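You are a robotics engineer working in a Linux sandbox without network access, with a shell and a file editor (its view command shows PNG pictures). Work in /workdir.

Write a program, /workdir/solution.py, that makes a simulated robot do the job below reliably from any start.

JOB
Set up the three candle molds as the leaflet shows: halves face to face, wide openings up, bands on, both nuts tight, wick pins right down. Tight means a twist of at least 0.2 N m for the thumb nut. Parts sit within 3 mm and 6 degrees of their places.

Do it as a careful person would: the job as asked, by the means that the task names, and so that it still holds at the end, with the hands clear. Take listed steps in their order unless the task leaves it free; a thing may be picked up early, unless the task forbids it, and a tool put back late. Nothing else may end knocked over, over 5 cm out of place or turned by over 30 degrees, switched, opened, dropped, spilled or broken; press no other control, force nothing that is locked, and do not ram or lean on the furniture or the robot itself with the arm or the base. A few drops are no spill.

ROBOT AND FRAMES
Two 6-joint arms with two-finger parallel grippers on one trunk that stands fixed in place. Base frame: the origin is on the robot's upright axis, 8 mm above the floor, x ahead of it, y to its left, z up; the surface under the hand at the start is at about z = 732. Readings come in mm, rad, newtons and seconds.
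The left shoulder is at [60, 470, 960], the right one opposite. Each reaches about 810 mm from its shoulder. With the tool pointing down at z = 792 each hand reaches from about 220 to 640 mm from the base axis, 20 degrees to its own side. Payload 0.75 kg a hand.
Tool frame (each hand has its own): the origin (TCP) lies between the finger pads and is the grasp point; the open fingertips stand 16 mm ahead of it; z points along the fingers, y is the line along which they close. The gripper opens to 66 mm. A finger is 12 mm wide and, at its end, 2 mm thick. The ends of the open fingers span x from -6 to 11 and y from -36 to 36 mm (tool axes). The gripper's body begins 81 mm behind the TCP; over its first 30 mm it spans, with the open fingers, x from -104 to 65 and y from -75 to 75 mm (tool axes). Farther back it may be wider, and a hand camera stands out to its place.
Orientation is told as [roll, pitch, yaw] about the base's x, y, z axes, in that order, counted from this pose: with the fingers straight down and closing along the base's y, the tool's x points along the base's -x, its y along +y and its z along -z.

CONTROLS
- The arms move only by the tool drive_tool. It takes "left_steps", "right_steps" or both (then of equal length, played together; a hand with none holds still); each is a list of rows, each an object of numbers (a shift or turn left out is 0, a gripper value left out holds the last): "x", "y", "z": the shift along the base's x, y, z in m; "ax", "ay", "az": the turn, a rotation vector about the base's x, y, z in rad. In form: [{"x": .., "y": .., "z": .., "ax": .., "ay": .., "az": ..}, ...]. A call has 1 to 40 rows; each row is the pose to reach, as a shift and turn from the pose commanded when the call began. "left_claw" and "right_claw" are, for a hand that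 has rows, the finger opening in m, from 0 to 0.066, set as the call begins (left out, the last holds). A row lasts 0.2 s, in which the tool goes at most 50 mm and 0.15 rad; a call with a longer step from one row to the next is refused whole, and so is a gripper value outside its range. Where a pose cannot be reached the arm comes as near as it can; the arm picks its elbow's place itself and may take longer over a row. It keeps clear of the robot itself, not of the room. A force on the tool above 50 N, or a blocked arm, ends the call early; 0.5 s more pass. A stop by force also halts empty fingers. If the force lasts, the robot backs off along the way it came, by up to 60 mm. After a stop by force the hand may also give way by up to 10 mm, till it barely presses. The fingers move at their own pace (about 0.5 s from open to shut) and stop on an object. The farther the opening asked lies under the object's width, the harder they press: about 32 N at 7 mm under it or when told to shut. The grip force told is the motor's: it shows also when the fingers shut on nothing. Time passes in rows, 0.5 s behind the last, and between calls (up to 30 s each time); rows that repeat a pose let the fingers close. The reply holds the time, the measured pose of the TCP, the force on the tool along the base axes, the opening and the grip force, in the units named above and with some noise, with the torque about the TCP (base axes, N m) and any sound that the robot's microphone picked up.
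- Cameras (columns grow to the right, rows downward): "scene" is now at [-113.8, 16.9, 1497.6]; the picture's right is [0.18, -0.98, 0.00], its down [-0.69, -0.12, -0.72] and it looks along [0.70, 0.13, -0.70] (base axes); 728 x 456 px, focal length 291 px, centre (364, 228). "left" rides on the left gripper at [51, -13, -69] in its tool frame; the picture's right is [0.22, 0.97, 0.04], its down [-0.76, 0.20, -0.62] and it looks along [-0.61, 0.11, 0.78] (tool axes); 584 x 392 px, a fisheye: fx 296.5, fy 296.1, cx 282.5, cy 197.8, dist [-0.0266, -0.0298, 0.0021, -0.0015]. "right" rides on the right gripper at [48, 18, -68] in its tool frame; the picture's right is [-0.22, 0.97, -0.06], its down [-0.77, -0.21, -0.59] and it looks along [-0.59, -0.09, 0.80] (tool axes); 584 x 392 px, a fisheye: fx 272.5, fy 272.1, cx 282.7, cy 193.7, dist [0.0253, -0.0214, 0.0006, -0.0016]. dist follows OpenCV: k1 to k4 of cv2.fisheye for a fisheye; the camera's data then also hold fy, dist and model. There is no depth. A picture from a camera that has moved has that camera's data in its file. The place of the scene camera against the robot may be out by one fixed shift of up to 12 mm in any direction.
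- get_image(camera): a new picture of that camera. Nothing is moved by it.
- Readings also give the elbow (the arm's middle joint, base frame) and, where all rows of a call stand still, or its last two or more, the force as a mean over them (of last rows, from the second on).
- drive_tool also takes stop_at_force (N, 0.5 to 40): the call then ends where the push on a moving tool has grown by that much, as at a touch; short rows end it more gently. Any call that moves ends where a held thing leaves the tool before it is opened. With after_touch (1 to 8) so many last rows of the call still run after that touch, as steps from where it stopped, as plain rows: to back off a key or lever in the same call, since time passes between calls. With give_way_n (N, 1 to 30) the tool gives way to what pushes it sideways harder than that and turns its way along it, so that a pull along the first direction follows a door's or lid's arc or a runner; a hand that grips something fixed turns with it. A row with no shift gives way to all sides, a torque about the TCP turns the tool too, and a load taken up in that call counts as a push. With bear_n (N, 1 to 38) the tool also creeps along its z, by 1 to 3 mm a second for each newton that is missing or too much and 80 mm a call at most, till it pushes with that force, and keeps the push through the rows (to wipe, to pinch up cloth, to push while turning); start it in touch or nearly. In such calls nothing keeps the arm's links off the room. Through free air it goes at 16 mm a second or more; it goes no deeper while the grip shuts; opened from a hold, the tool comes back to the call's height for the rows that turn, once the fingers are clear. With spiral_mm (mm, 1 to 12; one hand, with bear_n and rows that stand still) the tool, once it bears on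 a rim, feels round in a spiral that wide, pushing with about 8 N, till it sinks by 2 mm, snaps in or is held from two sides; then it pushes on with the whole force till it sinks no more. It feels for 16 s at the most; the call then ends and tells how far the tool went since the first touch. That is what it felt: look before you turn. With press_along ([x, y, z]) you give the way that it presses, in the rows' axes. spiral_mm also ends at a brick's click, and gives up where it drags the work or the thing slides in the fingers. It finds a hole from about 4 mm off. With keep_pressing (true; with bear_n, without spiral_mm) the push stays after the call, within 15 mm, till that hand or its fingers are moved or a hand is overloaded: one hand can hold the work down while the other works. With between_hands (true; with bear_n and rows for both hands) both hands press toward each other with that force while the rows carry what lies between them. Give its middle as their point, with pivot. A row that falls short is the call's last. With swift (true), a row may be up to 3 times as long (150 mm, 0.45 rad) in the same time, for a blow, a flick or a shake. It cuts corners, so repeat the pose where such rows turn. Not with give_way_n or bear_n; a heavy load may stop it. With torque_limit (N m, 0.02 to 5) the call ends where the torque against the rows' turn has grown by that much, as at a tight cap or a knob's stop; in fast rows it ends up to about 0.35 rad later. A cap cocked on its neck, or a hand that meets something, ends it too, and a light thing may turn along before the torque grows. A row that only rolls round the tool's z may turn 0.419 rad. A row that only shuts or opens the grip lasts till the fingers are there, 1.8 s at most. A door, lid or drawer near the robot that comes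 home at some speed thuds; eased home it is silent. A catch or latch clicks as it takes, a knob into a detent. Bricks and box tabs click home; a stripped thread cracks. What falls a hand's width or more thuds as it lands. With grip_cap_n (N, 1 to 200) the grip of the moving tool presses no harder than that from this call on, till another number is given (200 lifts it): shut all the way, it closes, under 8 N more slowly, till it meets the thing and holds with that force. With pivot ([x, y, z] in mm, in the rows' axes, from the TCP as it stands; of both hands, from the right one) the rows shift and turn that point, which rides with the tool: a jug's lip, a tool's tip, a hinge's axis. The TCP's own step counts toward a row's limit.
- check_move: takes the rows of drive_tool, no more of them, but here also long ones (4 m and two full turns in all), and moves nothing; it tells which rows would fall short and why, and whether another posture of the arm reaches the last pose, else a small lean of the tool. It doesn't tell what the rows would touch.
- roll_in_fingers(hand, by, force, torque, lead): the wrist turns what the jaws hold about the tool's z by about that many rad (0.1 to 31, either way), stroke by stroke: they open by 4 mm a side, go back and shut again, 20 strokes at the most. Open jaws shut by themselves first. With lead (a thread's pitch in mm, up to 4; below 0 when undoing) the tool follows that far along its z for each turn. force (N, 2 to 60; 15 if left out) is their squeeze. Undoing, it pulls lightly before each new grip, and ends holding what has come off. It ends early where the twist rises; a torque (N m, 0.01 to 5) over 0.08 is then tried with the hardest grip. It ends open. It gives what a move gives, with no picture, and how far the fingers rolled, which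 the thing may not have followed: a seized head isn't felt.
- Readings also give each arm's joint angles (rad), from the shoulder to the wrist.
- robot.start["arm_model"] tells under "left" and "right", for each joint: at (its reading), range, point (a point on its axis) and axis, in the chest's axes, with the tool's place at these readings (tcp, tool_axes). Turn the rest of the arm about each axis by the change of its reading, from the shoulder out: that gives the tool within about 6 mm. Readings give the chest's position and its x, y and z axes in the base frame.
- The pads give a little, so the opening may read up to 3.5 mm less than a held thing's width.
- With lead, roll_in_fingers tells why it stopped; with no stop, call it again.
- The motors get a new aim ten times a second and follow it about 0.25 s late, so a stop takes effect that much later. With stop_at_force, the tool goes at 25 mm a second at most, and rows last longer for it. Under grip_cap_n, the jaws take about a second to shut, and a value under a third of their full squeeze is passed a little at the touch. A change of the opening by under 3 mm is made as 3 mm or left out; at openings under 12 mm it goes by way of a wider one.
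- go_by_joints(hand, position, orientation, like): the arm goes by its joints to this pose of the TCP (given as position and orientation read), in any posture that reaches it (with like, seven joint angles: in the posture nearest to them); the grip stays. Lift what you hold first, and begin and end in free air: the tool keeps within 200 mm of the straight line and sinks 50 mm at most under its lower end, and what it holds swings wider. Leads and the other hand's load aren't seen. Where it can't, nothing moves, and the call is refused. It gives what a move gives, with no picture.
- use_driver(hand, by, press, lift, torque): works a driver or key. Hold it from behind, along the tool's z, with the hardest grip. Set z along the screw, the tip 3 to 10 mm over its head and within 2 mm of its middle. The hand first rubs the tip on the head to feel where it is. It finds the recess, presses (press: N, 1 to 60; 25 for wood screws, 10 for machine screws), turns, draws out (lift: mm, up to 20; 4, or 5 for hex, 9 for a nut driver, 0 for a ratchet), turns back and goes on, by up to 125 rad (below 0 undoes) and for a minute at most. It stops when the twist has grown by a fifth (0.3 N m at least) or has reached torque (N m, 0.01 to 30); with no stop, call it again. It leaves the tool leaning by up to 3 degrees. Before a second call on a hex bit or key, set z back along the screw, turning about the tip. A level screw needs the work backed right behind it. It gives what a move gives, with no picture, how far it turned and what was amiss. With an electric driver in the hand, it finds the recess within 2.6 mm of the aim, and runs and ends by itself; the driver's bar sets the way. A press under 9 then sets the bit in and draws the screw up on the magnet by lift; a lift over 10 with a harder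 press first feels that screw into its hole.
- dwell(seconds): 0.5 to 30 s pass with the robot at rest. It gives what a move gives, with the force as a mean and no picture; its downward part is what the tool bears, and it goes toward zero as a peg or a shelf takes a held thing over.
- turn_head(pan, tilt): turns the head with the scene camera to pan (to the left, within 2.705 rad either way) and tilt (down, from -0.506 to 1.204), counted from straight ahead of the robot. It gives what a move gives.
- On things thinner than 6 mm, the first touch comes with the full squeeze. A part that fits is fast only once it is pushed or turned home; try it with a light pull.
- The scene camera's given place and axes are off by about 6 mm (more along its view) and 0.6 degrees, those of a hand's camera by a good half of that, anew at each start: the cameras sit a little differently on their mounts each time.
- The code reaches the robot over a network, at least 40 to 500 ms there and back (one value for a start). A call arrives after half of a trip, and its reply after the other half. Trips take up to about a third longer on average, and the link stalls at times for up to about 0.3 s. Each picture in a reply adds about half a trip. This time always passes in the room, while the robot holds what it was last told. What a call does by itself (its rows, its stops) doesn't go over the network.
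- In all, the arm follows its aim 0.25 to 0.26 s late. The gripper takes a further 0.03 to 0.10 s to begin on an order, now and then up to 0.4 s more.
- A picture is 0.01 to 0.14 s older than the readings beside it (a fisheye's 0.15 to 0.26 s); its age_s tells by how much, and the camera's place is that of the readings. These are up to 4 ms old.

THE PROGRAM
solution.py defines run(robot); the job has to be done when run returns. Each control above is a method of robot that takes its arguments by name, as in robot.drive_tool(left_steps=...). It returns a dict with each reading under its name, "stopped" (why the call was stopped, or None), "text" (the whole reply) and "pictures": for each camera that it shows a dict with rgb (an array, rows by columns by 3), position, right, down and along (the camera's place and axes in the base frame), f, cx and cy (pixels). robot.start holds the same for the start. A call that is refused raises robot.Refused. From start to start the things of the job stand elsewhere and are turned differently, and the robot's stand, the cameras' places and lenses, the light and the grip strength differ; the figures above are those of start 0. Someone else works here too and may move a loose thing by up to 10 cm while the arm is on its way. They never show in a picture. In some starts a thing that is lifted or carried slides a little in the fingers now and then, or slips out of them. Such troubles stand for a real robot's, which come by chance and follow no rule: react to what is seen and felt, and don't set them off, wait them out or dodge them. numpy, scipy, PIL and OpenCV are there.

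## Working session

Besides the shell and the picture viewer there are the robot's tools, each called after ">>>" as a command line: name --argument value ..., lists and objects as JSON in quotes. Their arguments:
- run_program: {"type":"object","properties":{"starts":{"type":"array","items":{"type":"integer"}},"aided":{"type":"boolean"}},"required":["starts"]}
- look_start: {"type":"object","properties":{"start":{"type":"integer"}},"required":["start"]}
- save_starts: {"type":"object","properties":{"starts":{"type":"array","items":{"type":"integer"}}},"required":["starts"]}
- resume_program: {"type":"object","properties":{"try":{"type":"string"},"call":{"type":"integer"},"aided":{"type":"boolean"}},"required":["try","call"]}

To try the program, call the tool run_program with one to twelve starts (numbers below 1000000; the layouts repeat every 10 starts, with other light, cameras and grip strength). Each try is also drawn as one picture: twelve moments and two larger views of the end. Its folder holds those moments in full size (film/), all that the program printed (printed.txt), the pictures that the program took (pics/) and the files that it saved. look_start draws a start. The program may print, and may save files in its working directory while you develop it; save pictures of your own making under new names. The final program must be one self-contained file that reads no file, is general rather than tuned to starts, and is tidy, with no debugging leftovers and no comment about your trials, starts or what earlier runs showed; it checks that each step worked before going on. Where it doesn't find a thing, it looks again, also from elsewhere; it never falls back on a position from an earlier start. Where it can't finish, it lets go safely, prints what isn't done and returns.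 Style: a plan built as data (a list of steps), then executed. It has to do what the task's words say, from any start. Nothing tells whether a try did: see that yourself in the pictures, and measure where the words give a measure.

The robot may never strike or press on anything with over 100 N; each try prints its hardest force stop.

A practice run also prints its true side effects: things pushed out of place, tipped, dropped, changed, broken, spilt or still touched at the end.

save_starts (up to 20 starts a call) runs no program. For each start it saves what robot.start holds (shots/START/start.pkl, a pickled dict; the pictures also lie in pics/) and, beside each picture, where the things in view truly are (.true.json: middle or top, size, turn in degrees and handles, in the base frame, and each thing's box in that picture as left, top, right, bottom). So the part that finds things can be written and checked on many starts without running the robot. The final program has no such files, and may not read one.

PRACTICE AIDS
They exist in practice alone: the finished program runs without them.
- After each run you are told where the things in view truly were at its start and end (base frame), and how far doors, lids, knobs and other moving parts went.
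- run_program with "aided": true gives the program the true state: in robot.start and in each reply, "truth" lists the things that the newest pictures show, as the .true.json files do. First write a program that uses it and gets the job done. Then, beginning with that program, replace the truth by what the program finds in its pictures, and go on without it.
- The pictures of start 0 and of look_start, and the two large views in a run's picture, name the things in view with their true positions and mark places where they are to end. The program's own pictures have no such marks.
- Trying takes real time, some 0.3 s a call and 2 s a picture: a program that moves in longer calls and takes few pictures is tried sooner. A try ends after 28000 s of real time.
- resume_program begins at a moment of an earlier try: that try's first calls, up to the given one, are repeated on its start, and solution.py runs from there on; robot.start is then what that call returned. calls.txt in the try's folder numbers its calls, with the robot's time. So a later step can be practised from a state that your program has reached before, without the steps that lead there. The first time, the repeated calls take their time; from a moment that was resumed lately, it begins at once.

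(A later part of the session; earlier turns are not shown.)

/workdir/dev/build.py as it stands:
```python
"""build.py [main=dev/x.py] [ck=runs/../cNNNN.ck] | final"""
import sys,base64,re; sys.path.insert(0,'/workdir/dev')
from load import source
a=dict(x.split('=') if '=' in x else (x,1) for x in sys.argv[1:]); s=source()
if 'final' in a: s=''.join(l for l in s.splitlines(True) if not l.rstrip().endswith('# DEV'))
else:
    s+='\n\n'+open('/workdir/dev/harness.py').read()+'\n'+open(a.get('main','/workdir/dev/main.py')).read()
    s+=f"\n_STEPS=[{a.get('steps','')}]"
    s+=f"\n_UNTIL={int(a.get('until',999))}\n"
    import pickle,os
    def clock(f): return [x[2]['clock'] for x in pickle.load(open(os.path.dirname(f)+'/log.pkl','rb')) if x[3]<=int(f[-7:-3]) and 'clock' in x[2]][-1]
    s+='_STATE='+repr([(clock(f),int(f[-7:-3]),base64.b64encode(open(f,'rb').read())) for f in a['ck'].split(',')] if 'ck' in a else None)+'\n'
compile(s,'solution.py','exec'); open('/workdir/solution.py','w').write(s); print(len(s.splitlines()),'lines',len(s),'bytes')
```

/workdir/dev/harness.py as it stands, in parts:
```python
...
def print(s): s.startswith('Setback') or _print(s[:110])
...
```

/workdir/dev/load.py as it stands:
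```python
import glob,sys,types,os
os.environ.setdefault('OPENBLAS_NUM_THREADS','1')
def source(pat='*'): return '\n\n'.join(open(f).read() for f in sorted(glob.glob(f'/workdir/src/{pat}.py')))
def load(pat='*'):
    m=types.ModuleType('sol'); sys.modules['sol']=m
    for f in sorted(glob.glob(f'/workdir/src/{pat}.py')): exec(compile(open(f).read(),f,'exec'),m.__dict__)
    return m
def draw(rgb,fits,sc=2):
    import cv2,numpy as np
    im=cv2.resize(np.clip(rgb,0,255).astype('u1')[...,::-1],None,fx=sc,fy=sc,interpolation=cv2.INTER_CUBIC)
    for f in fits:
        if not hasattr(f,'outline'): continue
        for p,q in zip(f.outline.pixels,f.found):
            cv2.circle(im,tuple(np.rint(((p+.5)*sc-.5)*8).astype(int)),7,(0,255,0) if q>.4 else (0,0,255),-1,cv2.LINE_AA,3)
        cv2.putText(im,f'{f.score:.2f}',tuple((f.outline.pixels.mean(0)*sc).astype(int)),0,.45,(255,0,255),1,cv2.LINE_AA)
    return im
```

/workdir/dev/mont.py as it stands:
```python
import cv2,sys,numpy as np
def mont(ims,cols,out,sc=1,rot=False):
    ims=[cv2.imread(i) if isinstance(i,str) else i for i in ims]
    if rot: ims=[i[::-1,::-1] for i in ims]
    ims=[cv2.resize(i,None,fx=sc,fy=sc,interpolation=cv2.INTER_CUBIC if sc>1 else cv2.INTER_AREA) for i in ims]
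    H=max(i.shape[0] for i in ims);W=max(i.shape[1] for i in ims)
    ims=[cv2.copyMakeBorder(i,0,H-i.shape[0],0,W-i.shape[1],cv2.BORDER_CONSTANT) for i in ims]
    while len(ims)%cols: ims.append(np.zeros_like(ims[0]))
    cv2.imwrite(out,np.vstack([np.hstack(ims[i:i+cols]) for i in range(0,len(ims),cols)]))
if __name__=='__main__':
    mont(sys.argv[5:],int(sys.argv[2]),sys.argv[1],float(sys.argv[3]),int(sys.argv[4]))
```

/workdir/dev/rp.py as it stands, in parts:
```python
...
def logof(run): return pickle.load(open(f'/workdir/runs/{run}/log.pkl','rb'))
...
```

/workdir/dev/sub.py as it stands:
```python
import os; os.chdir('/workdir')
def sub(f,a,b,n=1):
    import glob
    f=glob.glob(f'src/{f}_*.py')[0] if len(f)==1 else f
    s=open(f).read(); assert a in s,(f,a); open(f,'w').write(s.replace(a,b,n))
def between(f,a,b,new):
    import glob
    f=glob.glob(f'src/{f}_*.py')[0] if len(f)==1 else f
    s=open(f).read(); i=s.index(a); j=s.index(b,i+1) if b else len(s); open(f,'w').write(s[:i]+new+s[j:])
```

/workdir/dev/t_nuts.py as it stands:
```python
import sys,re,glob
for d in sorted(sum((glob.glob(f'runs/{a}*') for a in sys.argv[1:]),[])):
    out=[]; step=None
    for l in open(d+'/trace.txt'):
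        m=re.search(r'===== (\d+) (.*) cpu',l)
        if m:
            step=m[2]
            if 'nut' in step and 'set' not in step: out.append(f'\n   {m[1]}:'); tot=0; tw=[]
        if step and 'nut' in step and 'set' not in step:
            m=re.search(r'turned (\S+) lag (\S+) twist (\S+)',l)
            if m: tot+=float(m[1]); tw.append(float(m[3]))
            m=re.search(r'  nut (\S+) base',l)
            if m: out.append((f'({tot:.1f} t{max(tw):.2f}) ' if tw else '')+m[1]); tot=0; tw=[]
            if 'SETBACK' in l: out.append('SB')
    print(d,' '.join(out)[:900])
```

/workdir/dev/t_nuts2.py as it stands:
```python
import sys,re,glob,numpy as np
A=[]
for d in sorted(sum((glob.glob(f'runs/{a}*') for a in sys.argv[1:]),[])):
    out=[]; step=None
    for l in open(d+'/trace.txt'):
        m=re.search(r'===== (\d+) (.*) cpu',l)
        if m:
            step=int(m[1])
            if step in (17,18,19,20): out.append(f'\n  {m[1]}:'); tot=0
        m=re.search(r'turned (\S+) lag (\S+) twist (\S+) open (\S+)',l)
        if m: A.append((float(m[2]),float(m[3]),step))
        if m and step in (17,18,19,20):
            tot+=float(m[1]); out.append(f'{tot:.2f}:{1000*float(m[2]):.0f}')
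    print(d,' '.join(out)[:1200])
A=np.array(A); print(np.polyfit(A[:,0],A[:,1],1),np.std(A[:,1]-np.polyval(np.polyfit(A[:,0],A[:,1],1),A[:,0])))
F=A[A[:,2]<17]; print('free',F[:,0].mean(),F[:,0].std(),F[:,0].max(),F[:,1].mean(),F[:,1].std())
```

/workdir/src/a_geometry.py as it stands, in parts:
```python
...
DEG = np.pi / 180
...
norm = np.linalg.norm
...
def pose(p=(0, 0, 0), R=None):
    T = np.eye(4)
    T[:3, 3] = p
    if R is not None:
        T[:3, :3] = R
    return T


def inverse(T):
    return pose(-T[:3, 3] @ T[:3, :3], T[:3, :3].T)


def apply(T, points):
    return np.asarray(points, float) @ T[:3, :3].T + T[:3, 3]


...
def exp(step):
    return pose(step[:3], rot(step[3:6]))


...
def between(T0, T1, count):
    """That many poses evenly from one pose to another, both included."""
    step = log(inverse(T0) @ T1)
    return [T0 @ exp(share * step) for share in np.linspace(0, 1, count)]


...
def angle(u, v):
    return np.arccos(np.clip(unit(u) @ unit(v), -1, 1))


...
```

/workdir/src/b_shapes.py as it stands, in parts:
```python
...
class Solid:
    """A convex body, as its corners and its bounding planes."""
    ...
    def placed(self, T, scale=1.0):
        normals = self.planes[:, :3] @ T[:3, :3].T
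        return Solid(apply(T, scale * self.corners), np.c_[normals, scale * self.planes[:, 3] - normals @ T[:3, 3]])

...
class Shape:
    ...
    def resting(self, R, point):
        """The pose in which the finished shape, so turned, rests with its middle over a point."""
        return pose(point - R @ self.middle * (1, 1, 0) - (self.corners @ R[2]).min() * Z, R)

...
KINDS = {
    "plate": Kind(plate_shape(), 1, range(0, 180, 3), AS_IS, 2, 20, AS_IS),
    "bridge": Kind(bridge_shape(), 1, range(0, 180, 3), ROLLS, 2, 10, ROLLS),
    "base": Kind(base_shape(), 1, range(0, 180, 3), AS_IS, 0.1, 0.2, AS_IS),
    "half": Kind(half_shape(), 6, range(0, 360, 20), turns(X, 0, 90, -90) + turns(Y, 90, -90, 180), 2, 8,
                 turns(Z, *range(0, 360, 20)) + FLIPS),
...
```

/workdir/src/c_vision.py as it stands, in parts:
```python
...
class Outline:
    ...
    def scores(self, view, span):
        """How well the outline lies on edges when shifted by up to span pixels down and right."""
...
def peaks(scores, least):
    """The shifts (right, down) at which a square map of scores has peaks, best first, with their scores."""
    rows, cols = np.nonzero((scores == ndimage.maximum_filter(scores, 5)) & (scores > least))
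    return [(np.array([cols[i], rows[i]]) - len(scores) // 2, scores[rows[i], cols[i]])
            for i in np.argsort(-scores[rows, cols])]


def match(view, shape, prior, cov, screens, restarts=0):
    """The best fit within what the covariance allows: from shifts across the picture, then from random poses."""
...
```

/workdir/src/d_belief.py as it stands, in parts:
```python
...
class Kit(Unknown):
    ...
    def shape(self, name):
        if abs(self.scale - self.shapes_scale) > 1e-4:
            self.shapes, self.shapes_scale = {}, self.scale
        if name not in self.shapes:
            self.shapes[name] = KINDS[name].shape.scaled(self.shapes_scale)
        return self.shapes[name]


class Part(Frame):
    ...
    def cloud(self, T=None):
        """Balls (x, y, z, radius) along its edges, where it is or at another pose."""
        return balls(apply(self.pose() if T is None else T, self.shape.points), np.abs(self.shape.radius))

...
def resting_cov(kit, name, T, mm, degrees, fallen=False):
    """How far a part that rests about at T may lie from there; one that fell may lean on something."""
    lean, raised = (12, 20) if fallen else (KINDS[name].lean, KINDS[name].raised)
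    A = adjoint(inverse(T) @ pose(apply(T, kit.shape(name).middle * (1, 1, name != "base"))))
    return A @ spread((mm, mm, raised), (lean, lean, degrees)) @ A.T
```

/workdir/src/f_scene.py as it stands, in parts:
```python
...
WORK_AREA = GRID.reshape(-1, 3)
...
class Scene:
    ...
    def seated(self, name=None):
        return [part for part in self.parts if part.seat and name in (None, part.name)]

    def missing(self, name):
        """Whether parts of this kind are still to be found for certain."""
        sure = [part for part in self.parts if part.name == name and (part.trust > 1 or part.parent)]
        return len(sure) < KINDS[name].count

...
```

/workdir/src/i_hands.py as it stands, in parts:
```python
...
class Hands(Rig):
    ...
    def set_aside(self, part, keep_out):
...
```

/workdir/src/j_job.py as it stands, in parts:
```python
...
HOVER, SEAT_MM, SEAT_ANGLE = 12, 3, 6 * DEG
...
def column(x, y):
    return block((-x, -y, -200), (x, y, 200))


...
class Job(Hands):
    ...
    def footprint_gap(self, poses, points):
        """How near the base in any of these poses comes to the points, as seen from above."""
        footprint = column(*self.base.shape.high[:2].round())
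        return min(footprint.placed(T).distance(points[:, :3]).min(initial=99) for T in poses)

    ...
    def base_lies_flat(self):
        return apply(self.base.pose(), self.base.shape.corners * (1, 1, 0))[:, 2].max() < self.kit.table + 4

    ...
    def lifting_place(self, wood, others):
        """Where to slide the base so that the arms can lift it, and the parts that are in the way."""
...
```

```bash
cd /workdir && cat > dev/t_tmp.py <<'E'
from rp import *
import re
run='030_start41'
for name,k,r,n in logof(run):
    if n in (334,335,336,337,341,351,370,373,385):
        T=r.get('truth') or []; B=next((t for t in T if t['name']=='mold base'),None)
        if B: print(n,[((np.array(t['centre'])-B['centre']).astype(int).tolist(),t['tilt']) for t in T if 'band' in t['name'] and t['centre'][0]<290])
for d in sorted(glob.glob('/workdir/runs/029*')+glob.glob('/workdir/runs/030*')):
    run=d.split('/')[-1]
    n=[int(l.split()[0]) for l in open(d+'/trace.txt') if '===== 11 ' in l]
    if not n: continue
    r=[x[2] for x in logof(run) if x[3]==n[0]][0]
    T=r.get('truth') or []; B=next((t for t in T if t['name']=='mold base'),None)
    if B: print(run,[((np.array(t['centre'])-B['centre']).astype(int).tolist(),t['tilt']) for t in T if 'band' in t['name'] and t['centre'][0]<290])
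E
cd dev && python3 t_tmp.py; cd ..; python3 dev/mont.py v/m.jpg 2 0.7 0 runs/030_start41/o0{337,339,341,351}.jpg
```

```text
334 [([0, 1, 7], 0), ([2, -85, 7], 0), ([1, 87, 7], 0)]
335 [([0, 1, 7], 0), ([1, -85, 7], 0), ([1, 87, 7], 0)]
336 [([0, 1, 7], 0), ([1, -85, 7], 0), ([1, 87, 7], 0)]
337 [([0, 1, 7], 0), ([1, -85, 7], 0), ([1, 87, 7], 0)]
341 [([0, 1, 7], 0), ([1, -85, 7], 0), ([1, 87, 7], 0)]
351 [([0, 1, 7], 0), ([1, -85, 7], 0), ([1, 87, 7], 0)]
370 [([0, 1, 7], 0), ([1, -84, 7], 0), ([1, 87, 7], 0)]
373 [([0, 1, 7], 0), ([1, -84, 7], 0), ([1, 87, 7], 0)]
385 [([0, 1, 7], 0), ([1, -84, 7], 0), ([1, 87, 7], 0)]
029_start30 [([2, -80, 7], 0), ([-1, 82, 7], 0), ([0, 1, 7], 0)]
029_start32 [([1, 1, 7], 0), ([0, -87, 7], 0), ([2, 88, 7], 0)]
029_start33 [([1, 1, 7], 0), ([0, -86, 7], 0), ([1, 87, 7], 0)]
029_start34 [([1, -83, 7], 0), ([1, 0, 7], 0), ([0, 86, 7], 0)]
029_start35 [([1, 1, 6], 0), ([1, -80, 6], 0), ([-1, 79, 6], 0)]
029_start36 [([0, 1, 7], 0), ([1, -86, 7], 0), ([0, 87, 7], 0)]
029_start37 [([1, -91, 7], 0), ([-1, 0, 7], 0), ([1, 92, 7], 0)]
029_start38 [([0, 1, 7], 0), ([0, -86, 7], 0), ([1, 87, 7], 0)]
030_start31 [([1, 0, 7], 0), ([0, -86, 7], 0), ([0, 85, 7], 0)]
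030_start39 [([0, 83, 7], 0), ([0, -84, 7], 0), ([1, 0, 7], 0)]
030_start40 [([1, -81, 7], 0), ([-1, 81, 7], 0), ([-1, 2, 7], 0)]
030_start41 [([0, 1, 7], 0), ([1, -84, 7], 0), ([1, 87, 7], 0)]
030_start43 [([0, -86, 7], 0), ([1, 1, 7], 0), ([2, 87, 7], 0)]
030_start44 [([1, -83, 7], 0), ([1, 0, 7], 0), ([0, 85, 7], 0)]
030_start45 [([2, -79, 6], 0), ([1, 0, 6], 0), ([0, 81, 6], 0)]
030_start47 [([0, 1, 7], 0), ([2, -91, 7], 0), ([1, 92, 7], 0)]
030_start48 [([1, 1, 7], 0), ([0, -86, 7], 0), ([0, 90, 7], 0)]
```

View /workdir/v/m.jpg

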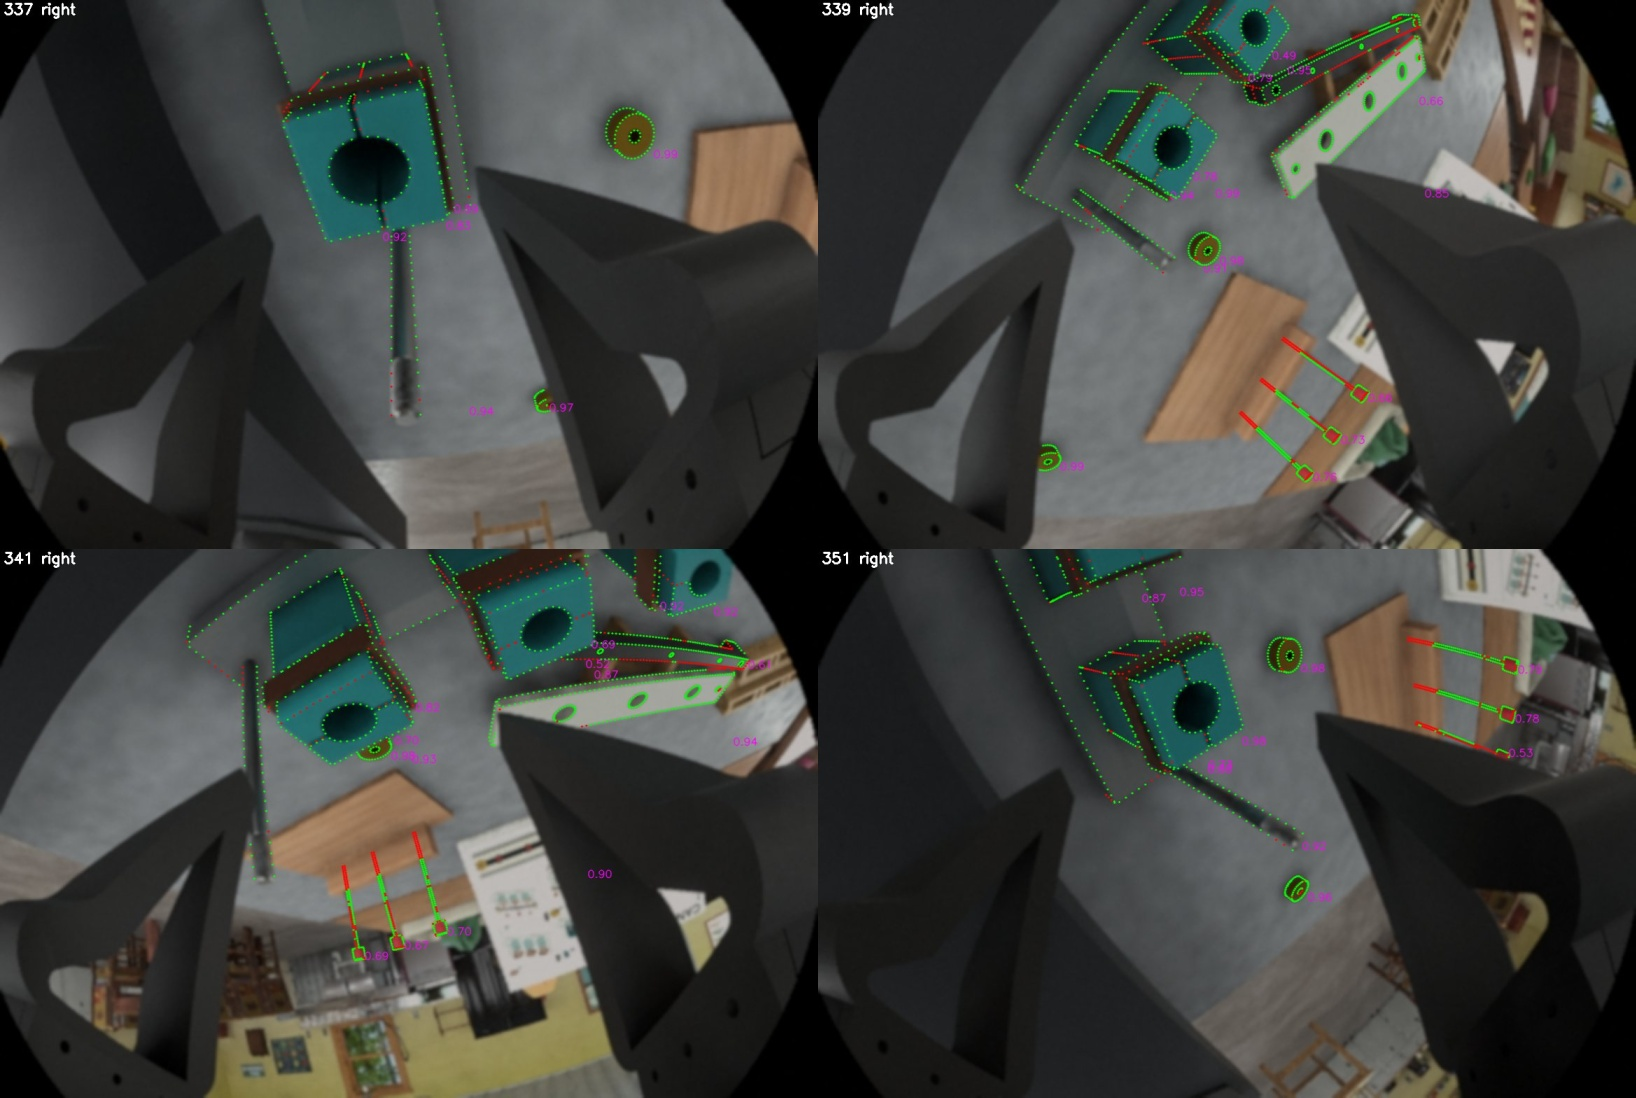

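```bash
cd /workdir && cat > /tmp/e.py <<'E'
import sys; sys.path.insert(0,'/workdir/dev')
from sub import sub,between
sub('j','''        """Whether the part's top is where the seat wants it; a nut may be farther down its stud."""''','''        """Whether the part's top is where the seat wants it.

        A nut may be farther down its stud, and a band, which its mold half hides, may seem farther off.
        """''')
sub('j','''        return miss < SEAT_MM and angle(T[:3, 2], Z) < SEAT_ANGLE''','''        return max(miss / SEAT_MM, angle(T[:3, 2], Z) / SEAT_ANGLE) < (1.5 if part.name == "band" else 1)''')
E
python3 /tmp/e.py; python3 dev/build.py ck=runs/030_start42/c0278.ck,runs/030_start40/c0632.ck until=21; cat dev/main.py; grep -n "^278\|^632" runs/030_start4[02]/calls.txt | cut -c1-100
```

```text
2680 lines 1341387 bytes
def _main(robot,job): pass
runs/030_start40/calls.txt:278:278 765.3 s drive_tool
runs/030_start40/calls.txt:632:632 1714.7 s get_image
runs/030_start42/calls.txt:278:278 745.9 s get_image
runs/030_start42/calls.txt:632:632 1847.7 s get_image
```

>>> resume_program --try "030_start40" --call 632 --aided true

```text
start 40: the program ran to its end; ended at 1882 s after 116 calls; force stops 0; side effects: none; picture: runs/031_start40/film.png
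truly, at the start (base frame, mm): mold base middle [582.0, 75.0, 803.0], turned -92.0 degrees; mold half middle [728.0, 307.0, 775.0], turned -81.0 degrees; mold half middle [488.0, 536.0, 775.0], turned 11.0 degrees; mold half middle [490.0, 269.0, 775.0], turned -49.0 degrees; mold half middle [728.0, 394.0, 775.0], turned -105.0 degrees; mold half middle [416.0, 403.0, 775.0], turned -94.0 degrees; mold half middle [429.0, 338.0, 775.0], turned -24.0 degrees; mold band middle [528.0, -135.0, 747.0], turned 62.0 degrees; wick pin middle [608.0, -167.0, 806.0], turned -91.0 degrees; mold band middle [529.0, -225.0, 747.0], turned -69.0 degrees; wick pin middle [631.0, -218.0, 806.0], turned -80.0 degrees; mold band middle [500.0, -392.0, 739.0], turned 105.0 degrees; wick pin middle [640.0, -274.0, 806.0], turned -100.0 degrees; pouring plate middle [440.0, 36.0, 757.0], turned 85.0 degrees; pin bridge middle [372.0, 61.0, 752.0], turned 84.0 degrees; thumb nut middle [424.0, -155.0, 739.0], turned 19.0 degrees
truly, at the end (base frame, mm): mold base middle [261.0, 29.0, 803.0], turned -90.0 degrees; mold half middle [251.0, -53.0, 783.0], turned 90.0 degrees; mold half middle [272.0, -53.0, 783.0], turned -90.0 degrees; mold half middle [271.0, 110.0, 783.0], turned -90.0 degrees; mold half middle [250.0, 29.0, 783.0], turned 90.0 degrees; mold half middle [250.0, 110.0, 783.0], turned 90.0 degrees; mold half middle [272.0, 29.0, 783.0], turned -90.0 degrees; mold band middle [261.0, -53.0, 810.0], turned -90.0 degrees; wick pin middle [608.0, -167.0, 806.0], turned -91.0 degrees; mold band middle [261.0, 110.0, 810.0], turned 90.0 degrees; wick pin middle [631.0, -218.0, 806.0], turned -80.0 degrees; mold band middle [261.0, 30.0, 810.0], turned -90.0 degrees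; wick pin middle [640.0, -274.0, 806.0], turned -100.0 degrees; pouring plate middle [261.0, 29.0, 831.0], turned -90.0 degrees; pin bridge middle [260.0, 29.0, 848.0], turned -90.0 degrees; thumb nut middle [261.0, -100.0, 869.0], turned 8.0 degrees
```

```bash
cd /workdir && python3 dev/t_nuts.py 031; python3 dev/t_nuts2.py 031 | cut -c1-400; python3 dev/build.py ck=runs/030_start42/c0278.ck until=11
```

```text
runs/031_start40 
   16: 2.19 (0.6 t0.19) 2.27 
   17: 2.17 (0.1 t0.20) 1.89 
   18: 0.20 (0.1 t0.38) 0.14 
   19: 1.94 (1.8 t0.31) 2.17 
   20: 0.08 (0.1 t0.48) 0.03
runs/031_start40 
  17: 0.02:23 0.04:30 0.08:27 
  18: 0.01:29 0.05:39 0.08:36 0.11:38 0.14:42 
  19: 0.01:27 0.06:34 0.10:25 0.12:29 0.16:23 0.21:23 0.26:25 0.31:29 0.37:28 0.42:30 0.48:25 0.52:25 0.56:30 0.60:27 0.64:27 0.68:27 0.72:31 0.76:26 0.78:28 0.81:32 0.84:32 0.87:32 0.90:34 0.94:30 0.97:30 1.00:30 1.02:31 1.05:31 1.08:33 1.11:35 1.14:37 1.17:39 1.20:38 1.23:40 1.26:32 1.29:34 1.33:26 1.35:37 1.38:31 1.41:33 1.44:34 1.47:36 1.50:38 1.53:31 1.56:33 1.59:35 1.62:36 1.65:31 1.68:33 1.
  20: 0.01:38 0.03:49 0.05:55
[7.79651282 0.01912689] 0.030156036832330382
free 0.015666666666666666 0.0059066817155564505 0.024 0.13000000000000003 0.0458257569495584
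2680 lines 755111 bytes
```

>>> resume_program --try "030_start42" --call 278 --aided true

```text
start 42: the program ran to its end; ended at 1290 s after 208 calls; force stops 0; side effects: none; picture: runs/032_start42/film.png
truly, at the start (base frame, mm): mold base middle [549.0, -9.0, 814.0], turned -86.0 degrees; mold half middle [262.0, 206.0, 784.0], turned 0.0 degrees; mold half middle [416.0, 225.0, 784.0], turned 128.0 degrees; mold half middle [429.0, 415.0, 784.0], turned -92.0 degrees; mold half middle [719.0, 194.0, 784.0], turned 141.0 degrees; mold half middle [709.0, 273.0, 784.0], turned -76.0 degrees; mold half middle [281.0, 93.0, 784.0], turned -101.0 degrees; mold band middle [523.0, -273.0, 754.0], turned 32.0 degrees; wick pin middle [595.0, -290.0, 817.0], turned -88.0 degrees; mold band middle [526.0, -359.0, 754.0], turned 78.0 degrees; wick pin middle [597.0, -352.0, 817.0], turned -88.0 degrees; mold band middle [495.0, -447.0, 754.0], turned 122.0 degrees; wick pin middle [598.0, -413.0, 817.0], turned -88.0 degrees; pouring plate middle [456.0, 26.0, 764.0], turned 105.0 degrees; pin bridge middle [364.0, -127.0, 757.0], turned -100.0 degrees; thumb nut middle [477.0, -305.0, 754.0], turned 95.0 degrees
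truly, at the end (base frame, mm): mold base middle [265.0, 10.0, 814.0], turned -90.0 degrees; mold half middle [276.0, -76.0, 793.0], turned -90.0 degrees; mold half middle [277.0, 98.0, 793.0], turned -90.0 degrees; mold half middle [255.0, 98.0, 793.0], turned 90.0 degrees; mold half middle [253.0, -76.0, 793.0], turned 90.0 degrees; mold half middle [253.0, 11.0, 793.0], turned 90.0 degrees; mold half middle [275.0, 11.0, 793.0], turned -90.0 degrees; mold band middle [265.0, -75.0, 821.0], turned -90.0 degrees; wick pin middle [595.0, -290.0, 817.0], turned -88.0 degrees; mold band middle [263.0, 10.0, 821.0], turned -90.0 degrees; wick pin middle [597.0, -352.0, 817.0], turned -88.0 degrees; mold band middle [266.0, 99.0, 821.0], turned 90.0 degrees; wick pin middle [598.0, -413.0, 817.0], turned -88.0 degrees; pouring plate middle [456.0, 26.0, 764.0], turned 105.0 degrees; pin bridge middle [370.0, -424.0, 752.0], turned -45.0 degrees; thumb nut middle [477.0, -305.0, 754.0], turned 95.0 degrees
```

```bash
cd /workdir && grep -E "=====|SETBACK|sits|pick|put down|lost|found" runs/032_start42/trace.txt | grep -v holding | cut -c1-150 | head -60; awk 'length>120 && !/# DEV$/ {print FILENAME": "FNR": "length}' src/*.py
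```

```text
278 0s ===== 7 stand the right front half against it cpu 1
282 762s pick half [719.1 197.3 784.2] left rating 0.70 lean 45.00 width 19.41 camera above
289 783s put down half [326.7 311.2 739.0]
298 808s pick half [329.3 311.4 783.9] left rating 0.60 lean 32.00 width 42.91 camera below
324 875s   sits half [-0.6 -1.0 -0.2 -0.6 -0.9 -0.3] [0.2 0.1 0.1]
328 885s   sits half [-4.6 -12.9 6.5 -4.7 -14.5 4.3] [1.1 2.9 -2.1]
328 885s SETBACK another part has left its seat
335 910s ===== 3 stand the middle rear half in the base cpu 18
340 935s   lost half [259.4 14.1 793.7]
344 950s   sits half [1.1 -17.5 -0.8 1.1 -17.7 -0.6] [-0.1 -0.2 -0.2]
352 980s pick half [260.9 19.4 797.0] left rating 1.00 lean 25.00 width 42.92 camera below
378 1029s   sits half [0.7 0.2 0.3 0.7 0.3 0.1] [-0.1 0.2 0.1]
378 1029s ===== 6 stand the middle front half against it cpu 42
380 1036s   found half [244.3 16.2 791.3] 0.87 up [0.0 -0.1 1.0]
384 1061s pick half [232.0 16.1 804.6] left rating 0.51 lean 0.00 width 42.92 camera above
403 1094s   sits half [-0.3 -1.0 -0.0 -0.3 -1.0 -0.2] [0.1 0.2 -0.0]
403 1094s ===== 7 stand the right front half against it cpu 53
403 1094s ===== 8 slide the left band on cpu 53
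405 1103s pick band [497.6 -444.8 755.3] right rating 0.67 lean 12.00 width 46.80 camera below
422 1143s   sits band [-3.0 0.3 -5.4 -3.4 0.9 0.0] [-1.5 -7.3 0.7]
425 1158s   sits band [-1.1 0.8 -1.6 -1.1 0.8 -0.5] [1.9 -1.4 0.1]
427 1163s   sits half [-0.5 -0.8 -0.0 -0.5 -1.1 -0.1] [0.2 0.2 -0.3]
427 1163s ===== 9 slide the middle band on cpu 63
429 1172s pick band [527.8 -356.0 755.3] right rating 0.92 lean 12.00 width 50.69 camera above
467 1246s   sits band [0.0 -0.9 0.3 0.0 -0.9 0.7] [-0.1 -0.4 0.0]
467 1246s ===== 10 slide the right band on cpu 69
469 1252s pick band [524.8 -270.0 755.1] right rating 0.62 lean 12.00 width 46.80 camera below
486 1289s   sits band [-0.9 0.3 0.2 -0.9 0.5 0.6] [-0.7 -0.5 0.3]
486 1289s ===== 11 lay the pouring plate over the studs cpu 73
src/c_vision.py: 216: 125
src/f_scene.py: 142: 125
src/f_scene.py: 149: 124
src/f_scene.py: 161: 121
src/g_room.py: 172: 121
src/i_hands.py: 77: 121
src/i_hands.py: 232: 122
src/j_job.py: 110: 124
src/j_job.py: 116: 121
src/j_job.py: 124: 122
src/j_job.py: 143: 127
src/j_job.py: 148: 121
```

```bash
cd /workdir && awk 'length>120 && !/# DEV$/ {print FILENAME":"FNR":"$0}' src/*.py; sed -n '108,126p;141,150p' src/j_job.py
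```

```text
src/c_vision.py:216:        starts = [prior @ exp(gain @ shift) for shift, _ in peaks(scores, scores.max() - 0.1 - span / 1000)[:4 + span // 10]]
src/f_scene.py:142:            surplus = len(self.seated(part.name)) == KINDS[part.name].count or part.trust < 2 and not self.missing(part.name)
src/f_scene.py:149:        points = apply(T, np.vstack([np.linspace(solid.centre, solid.corners, 5).reshape(-1, 3) for solid in shape.solids]))
src/f_scene.py:161:            fit = match(view, part.shape, inverse(camera.pose()) @ T, resting_cov(self.kit, part.name, T, 4, 10, fallen),
src/g_room.py:172:            needs = np.minimum(min(gaps[0], 10) + 6 * gone, gaps[-1].clip(1, 10) + 6 * (len(across) - gone)).clip(max=25)
src/i_hands.py:77:        reach = [max(min(norm((arm.shoulder - T[:3, 3])[:2]) for arm, _ in keys) for keys in (firsts, seconds or firsts))
src/i_hands.py:232:        T = part.shape.resting(part.pose()[:3, :3], WORK_AREA[merits.argmax()] + self.kit.table * Z) @ inverse(part.value)
src/j_job.py:110:        return self.base_lies_flat() and abs(T[0, 3] - 259) < 17 and abs(T[1, 3] - 15) < 35 and angle(T[:3, 1], X) < 5 * DEG
src/j_job.py:116:        clouds = [wood] + [part.cloud() for part in others] + [np.linspace(*wall.corners[[0, 4]]) for wall in self.walls]
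src/j_job.py:124:                met = [self.footprint_gap(between(start, T, 4), cloud) < margin for cloud, margin in zip(clouds, margins)]
src/j_job.py:143:            place, blocking = (self.base.pose(), []) if slid or not self.base_lies_flat() else self.lifting_place(wood, others)
src/j_job.py:148:                self.set_aside(blocking[0], Solid(np.vstack([column(215, 95).placed(T).corners for T in (goal, place)])))
    def base_within_reach(self):
        T = self.base.pose()
        return self.base_lies_flat() and abs(T[0, 3] - 259) < 17 and abs(T[1, 3] - 15) < 35 and angle(T[:3, 1], X) < 5 * DEG

    def lifting_place(self, wood, others):
        """Where to slide the base so that the arms can lift it, and the parts that are in the way."""
        start, need = self.base.pose(), BASE_WEIGHT + 2 + 2 * self.failed_lifts
        bother = 1 / (1 + 3 * self.failed_lifts)
        clouds = [wood] + [part.cloud() for part in others] + [np.linspace(*wall.corners[[0, 4]]) for wall in self.walls]
        margins = [min(self.footprint_gap([start], cloud) - 1, 3 + 7 * bother) for cloud in clouds]
        best = best_tilt(start, self.kit.scale, need)[0] + 0.4 * bother, start, []
        for size in np.geomspace(1, 0.1, 1500):
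            T = (start if size > 0.5 else best[1]) @ exp(size * chance.normal(0, (45, 45, 0, 0, 0, 0.3)))
            step = log(inverse(start) @ T)
            merit = best_tilt(T, self.kit.scale, need)[0] - bother * (norm(step[:2]) + 150 * abs(step[5])) / 300
            if merit > best[0]:
                met = [self.footprint_gap(between(start, T, 4), cloud) < margin for cloud, margin in zip(clouds, margins)]
                blocking = list(itertools.compress(others, met[1:]))
                merit -= 1.5 * bother * len(blocking)
            wood, others = self.wood(), [part for part in self.loose() if part is not self.base]
            goal = self.working_place(wood)
            place, blocking = (self.base.pose(), []) if slid or not self.base_lies_flat() else self.lifting_place(wood, others)
            blocking += [part for part in others if self.footprint_gap([goal], part.cloud()) < 20
                         or self.footprint_gap([goal], part.middle()[None]) < (80 if part.name == "bridge" else 55)
                         or part.name == "half" and self.footprint_gap(between(place, goal, 9)[1:], part.cloud()) < 25]
            if blocking:
                self.set_aside(blocking[0], Solid(np.vstack([column(215, 95).placed(T).corners for T in (goal, place)])))
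            elif np.allclose(place, self.base.pose()):
                Carrying(self, self.base_way(goal, others), (STUD_GRIP,), BASE_WEIGHT).run()
```

```bash
cd /workdir && cat > /tmp/e.py <<'E'
import sys; sys.path.insert(0,'/workdir/dev')
from sub import sub,between
sub('c','''        starts = [prior @ exp(gain @ shift) for shift, _ in peaks(scores, scores.max() - 0.1 - span / 1000)[:4 + span // 10]]
''','''        likely = peaks(scores, scores.max() - 0.1 - span / 1000)[:4 + span // 10]
        starts = [prior @ exp(gain @ shift) for shift, _ in likely]
''')
sub('f','''            surplus = len(self.seated(part.name)) == KINDS[part.name].count or part.trust < 2 and not self.missing(part.name)
''','''            surplus = (len(self.seated(part.name)) == KINDS[part.name].count
                       or part.trust < 2 and not self.missing(part.name))
''')
sub('f','''        points = apply(T, np.vstack([np.linspace(solid.centre, solid.corners, 5).reshape(-1, 3) for solid in shape.solids]))
''','''        inside = np.hstack([np.linspace(solid.centre, solid.corners, 5) for solid in shape.solids])
        points = apply(T, inside.reshape(-1, 3))
''')
sub('f','''            fit = match(view, part.shape, inverse(camera.pose()) @ T, resting_cov(self.kit, part.name, T, 4, 10, fallen),
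                        screens, 30 * (np.abs(R).max(0).min() > 0.99))
''','''            cov, restarts = resting_cov(self.kit, part.name, T, 4, 10, fallen), 30 * (np.abs(R).max(0).min() > 0.99)
            fit = match(view, part.shape, inverse(camera.pose()) @ T, cov, screens, restarts)
''')
sub('g','''            needs = np.minimum(min(gaps[0], 10) + 6 * gone, gaps[-1].clip(1, 10) + 6 * (len(across) - gone)).clip(max=25)
''','''            to_go = len(across) - gone
            needs = np.minimum(min(gaps[0], 10) + 6 * gone, gaps[-1].clip(1, 10) + 6 * to_go).clip(max=25)
''')
sub('i','''        reach = [max(min(norm((arm.shoulder - T[:3, 3])[:2]) for arm, _ in keys) for keys in (firsts, seconds or firsts))
                 for _, T in places]
''','''        reach = [max(min(norm((arm.shoulder - T[:3, 3])[:2]) for arm, _ in keys)
                     for keys in (firsts, seconds or firsts)) for _, T in places]
''')
sub('i','''        T = part.shape.resting(part.pose()[:3, :3], WORK_AREA[merits.argmax()] + self.kit.table * Z) @ inverse(part.value)
''','''        spot = WORK_AREA[merits.argmax()] + self.kit.table * Z
        T = part.shape.resting(part.pose()[:3, :3], spot) @ inverse(part.value)
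''')
sub('j','''        return self.base_lies_flat() and abs(T[0, 3] - 259) < 17 and abs(T[1, 3] - 15) < 35 and angle(T[:3, 1], X) < 5 * DEG
''','''        near = abs(T[0, 3] - 259) < 17 and abs(T[1, 3] - 15) < 35
        return near and angle(T[:3, 1], X) < 5 * DEG and self.base_lies_flat()
''')
sub('j','''        clouds = [wood] + [part.cloud() for part in others] + [np.linspace(*wall.corners[[0, 4]]) for wall in self.walls]
''','''        clouds = ([wood] + [part.cloud() for part in others]
                  + [np.linspace(*wall.corners[[0, 4]]) for wall in self.walls])
''')
sub('j','''                met = [self.footprint_gap(between(start, T, 4), cloud) < margin for cloud, margin in zip(clouds, margins)]
''','''                way = between(start, T, 4)
                met = [self.footprint_gap(way, cloud) < margin for cloud, margin in zip(clouds, margins)]
''')
sub('j','''            place, blocking = (self.base.pose(), []) if slid or not self.base_lies_flat() else self.lifting_place(wood, others)
''','''            may_slide = not slid and self.base_lies_flat()
            place, blocking = self.lifting_place(wood, others) if may_slide else (self.base.pose(), [])
''')
sub('j','''                self.set_aside(blocking[0], Solid(np.vstack([column(215, 95).placed(T).corners for T in (goal, place)])))
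''','''                lane = Solid(np.vstack([column(215, 95).placed(T).corners for T in (goal, place)]))
                self.set_aside(blocking[0], lane)
''')
E
python3 /tmp/e.py; grep -n -A4 "^def between" src/a_geometry.py; awk 'length>120 && !/# DEV$/ {print FILENAME":"FNR":"$0}' src/*.py; timeout 500 python3 dev/t_plan.py 0 1 2 3 4 5 6 7 8 9 2>&1 | cut -c1-220 | tail -12; python3 dev/build.py
```

```text
83:def between(T0, T1, count):
84-    """That many poses evenly from one pose to another, both included."""
85-    step = log(inverse(T0) @ T1)
86-    return [T0 @ exp(share * step) for share in np.linspace(0, 1, count)]
87-
0 17 cpu 114 sim 1423 pics 165  L1.00 L.93 L1.00 L.60 L.56 L.96+L.66 L.90+L.56 R.62 R1.00 R.58 L.90 L1.00 R.67+L1.00 R1.00 R.47 R.53 R.53
1 17 cpu 141 sim 1292 pics 150   L.94 L1.00 L.60 L.64 L.64 L.43 R.62 R1.00 R.88+R.66 L.95 L1.00 L.42+L1.00 R1.00 R.49 R.59 R.59
2 17 cpu 115 sim 1462 pics 176  L1.00+L1.00+R1.00 L.93 L1.00 L.60 L.59 L.90+L.71 L.70+L.66 R.64 R.94 R.64 L.90 R1.00 R.90+L.80 R1.00 R.47 R.61 R.61
3 17 cpu 106 sim 1384 pics 167  L1.00 L.93 L1.00 L.60 L.70+L.67 L.62+L.71 L.37+L.67 R.64 R.88 R.64 L.72 L1.00 R.90+L1.00 R1.00 R.47 R.61 R.60
2690 lines 133733 bytes
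```

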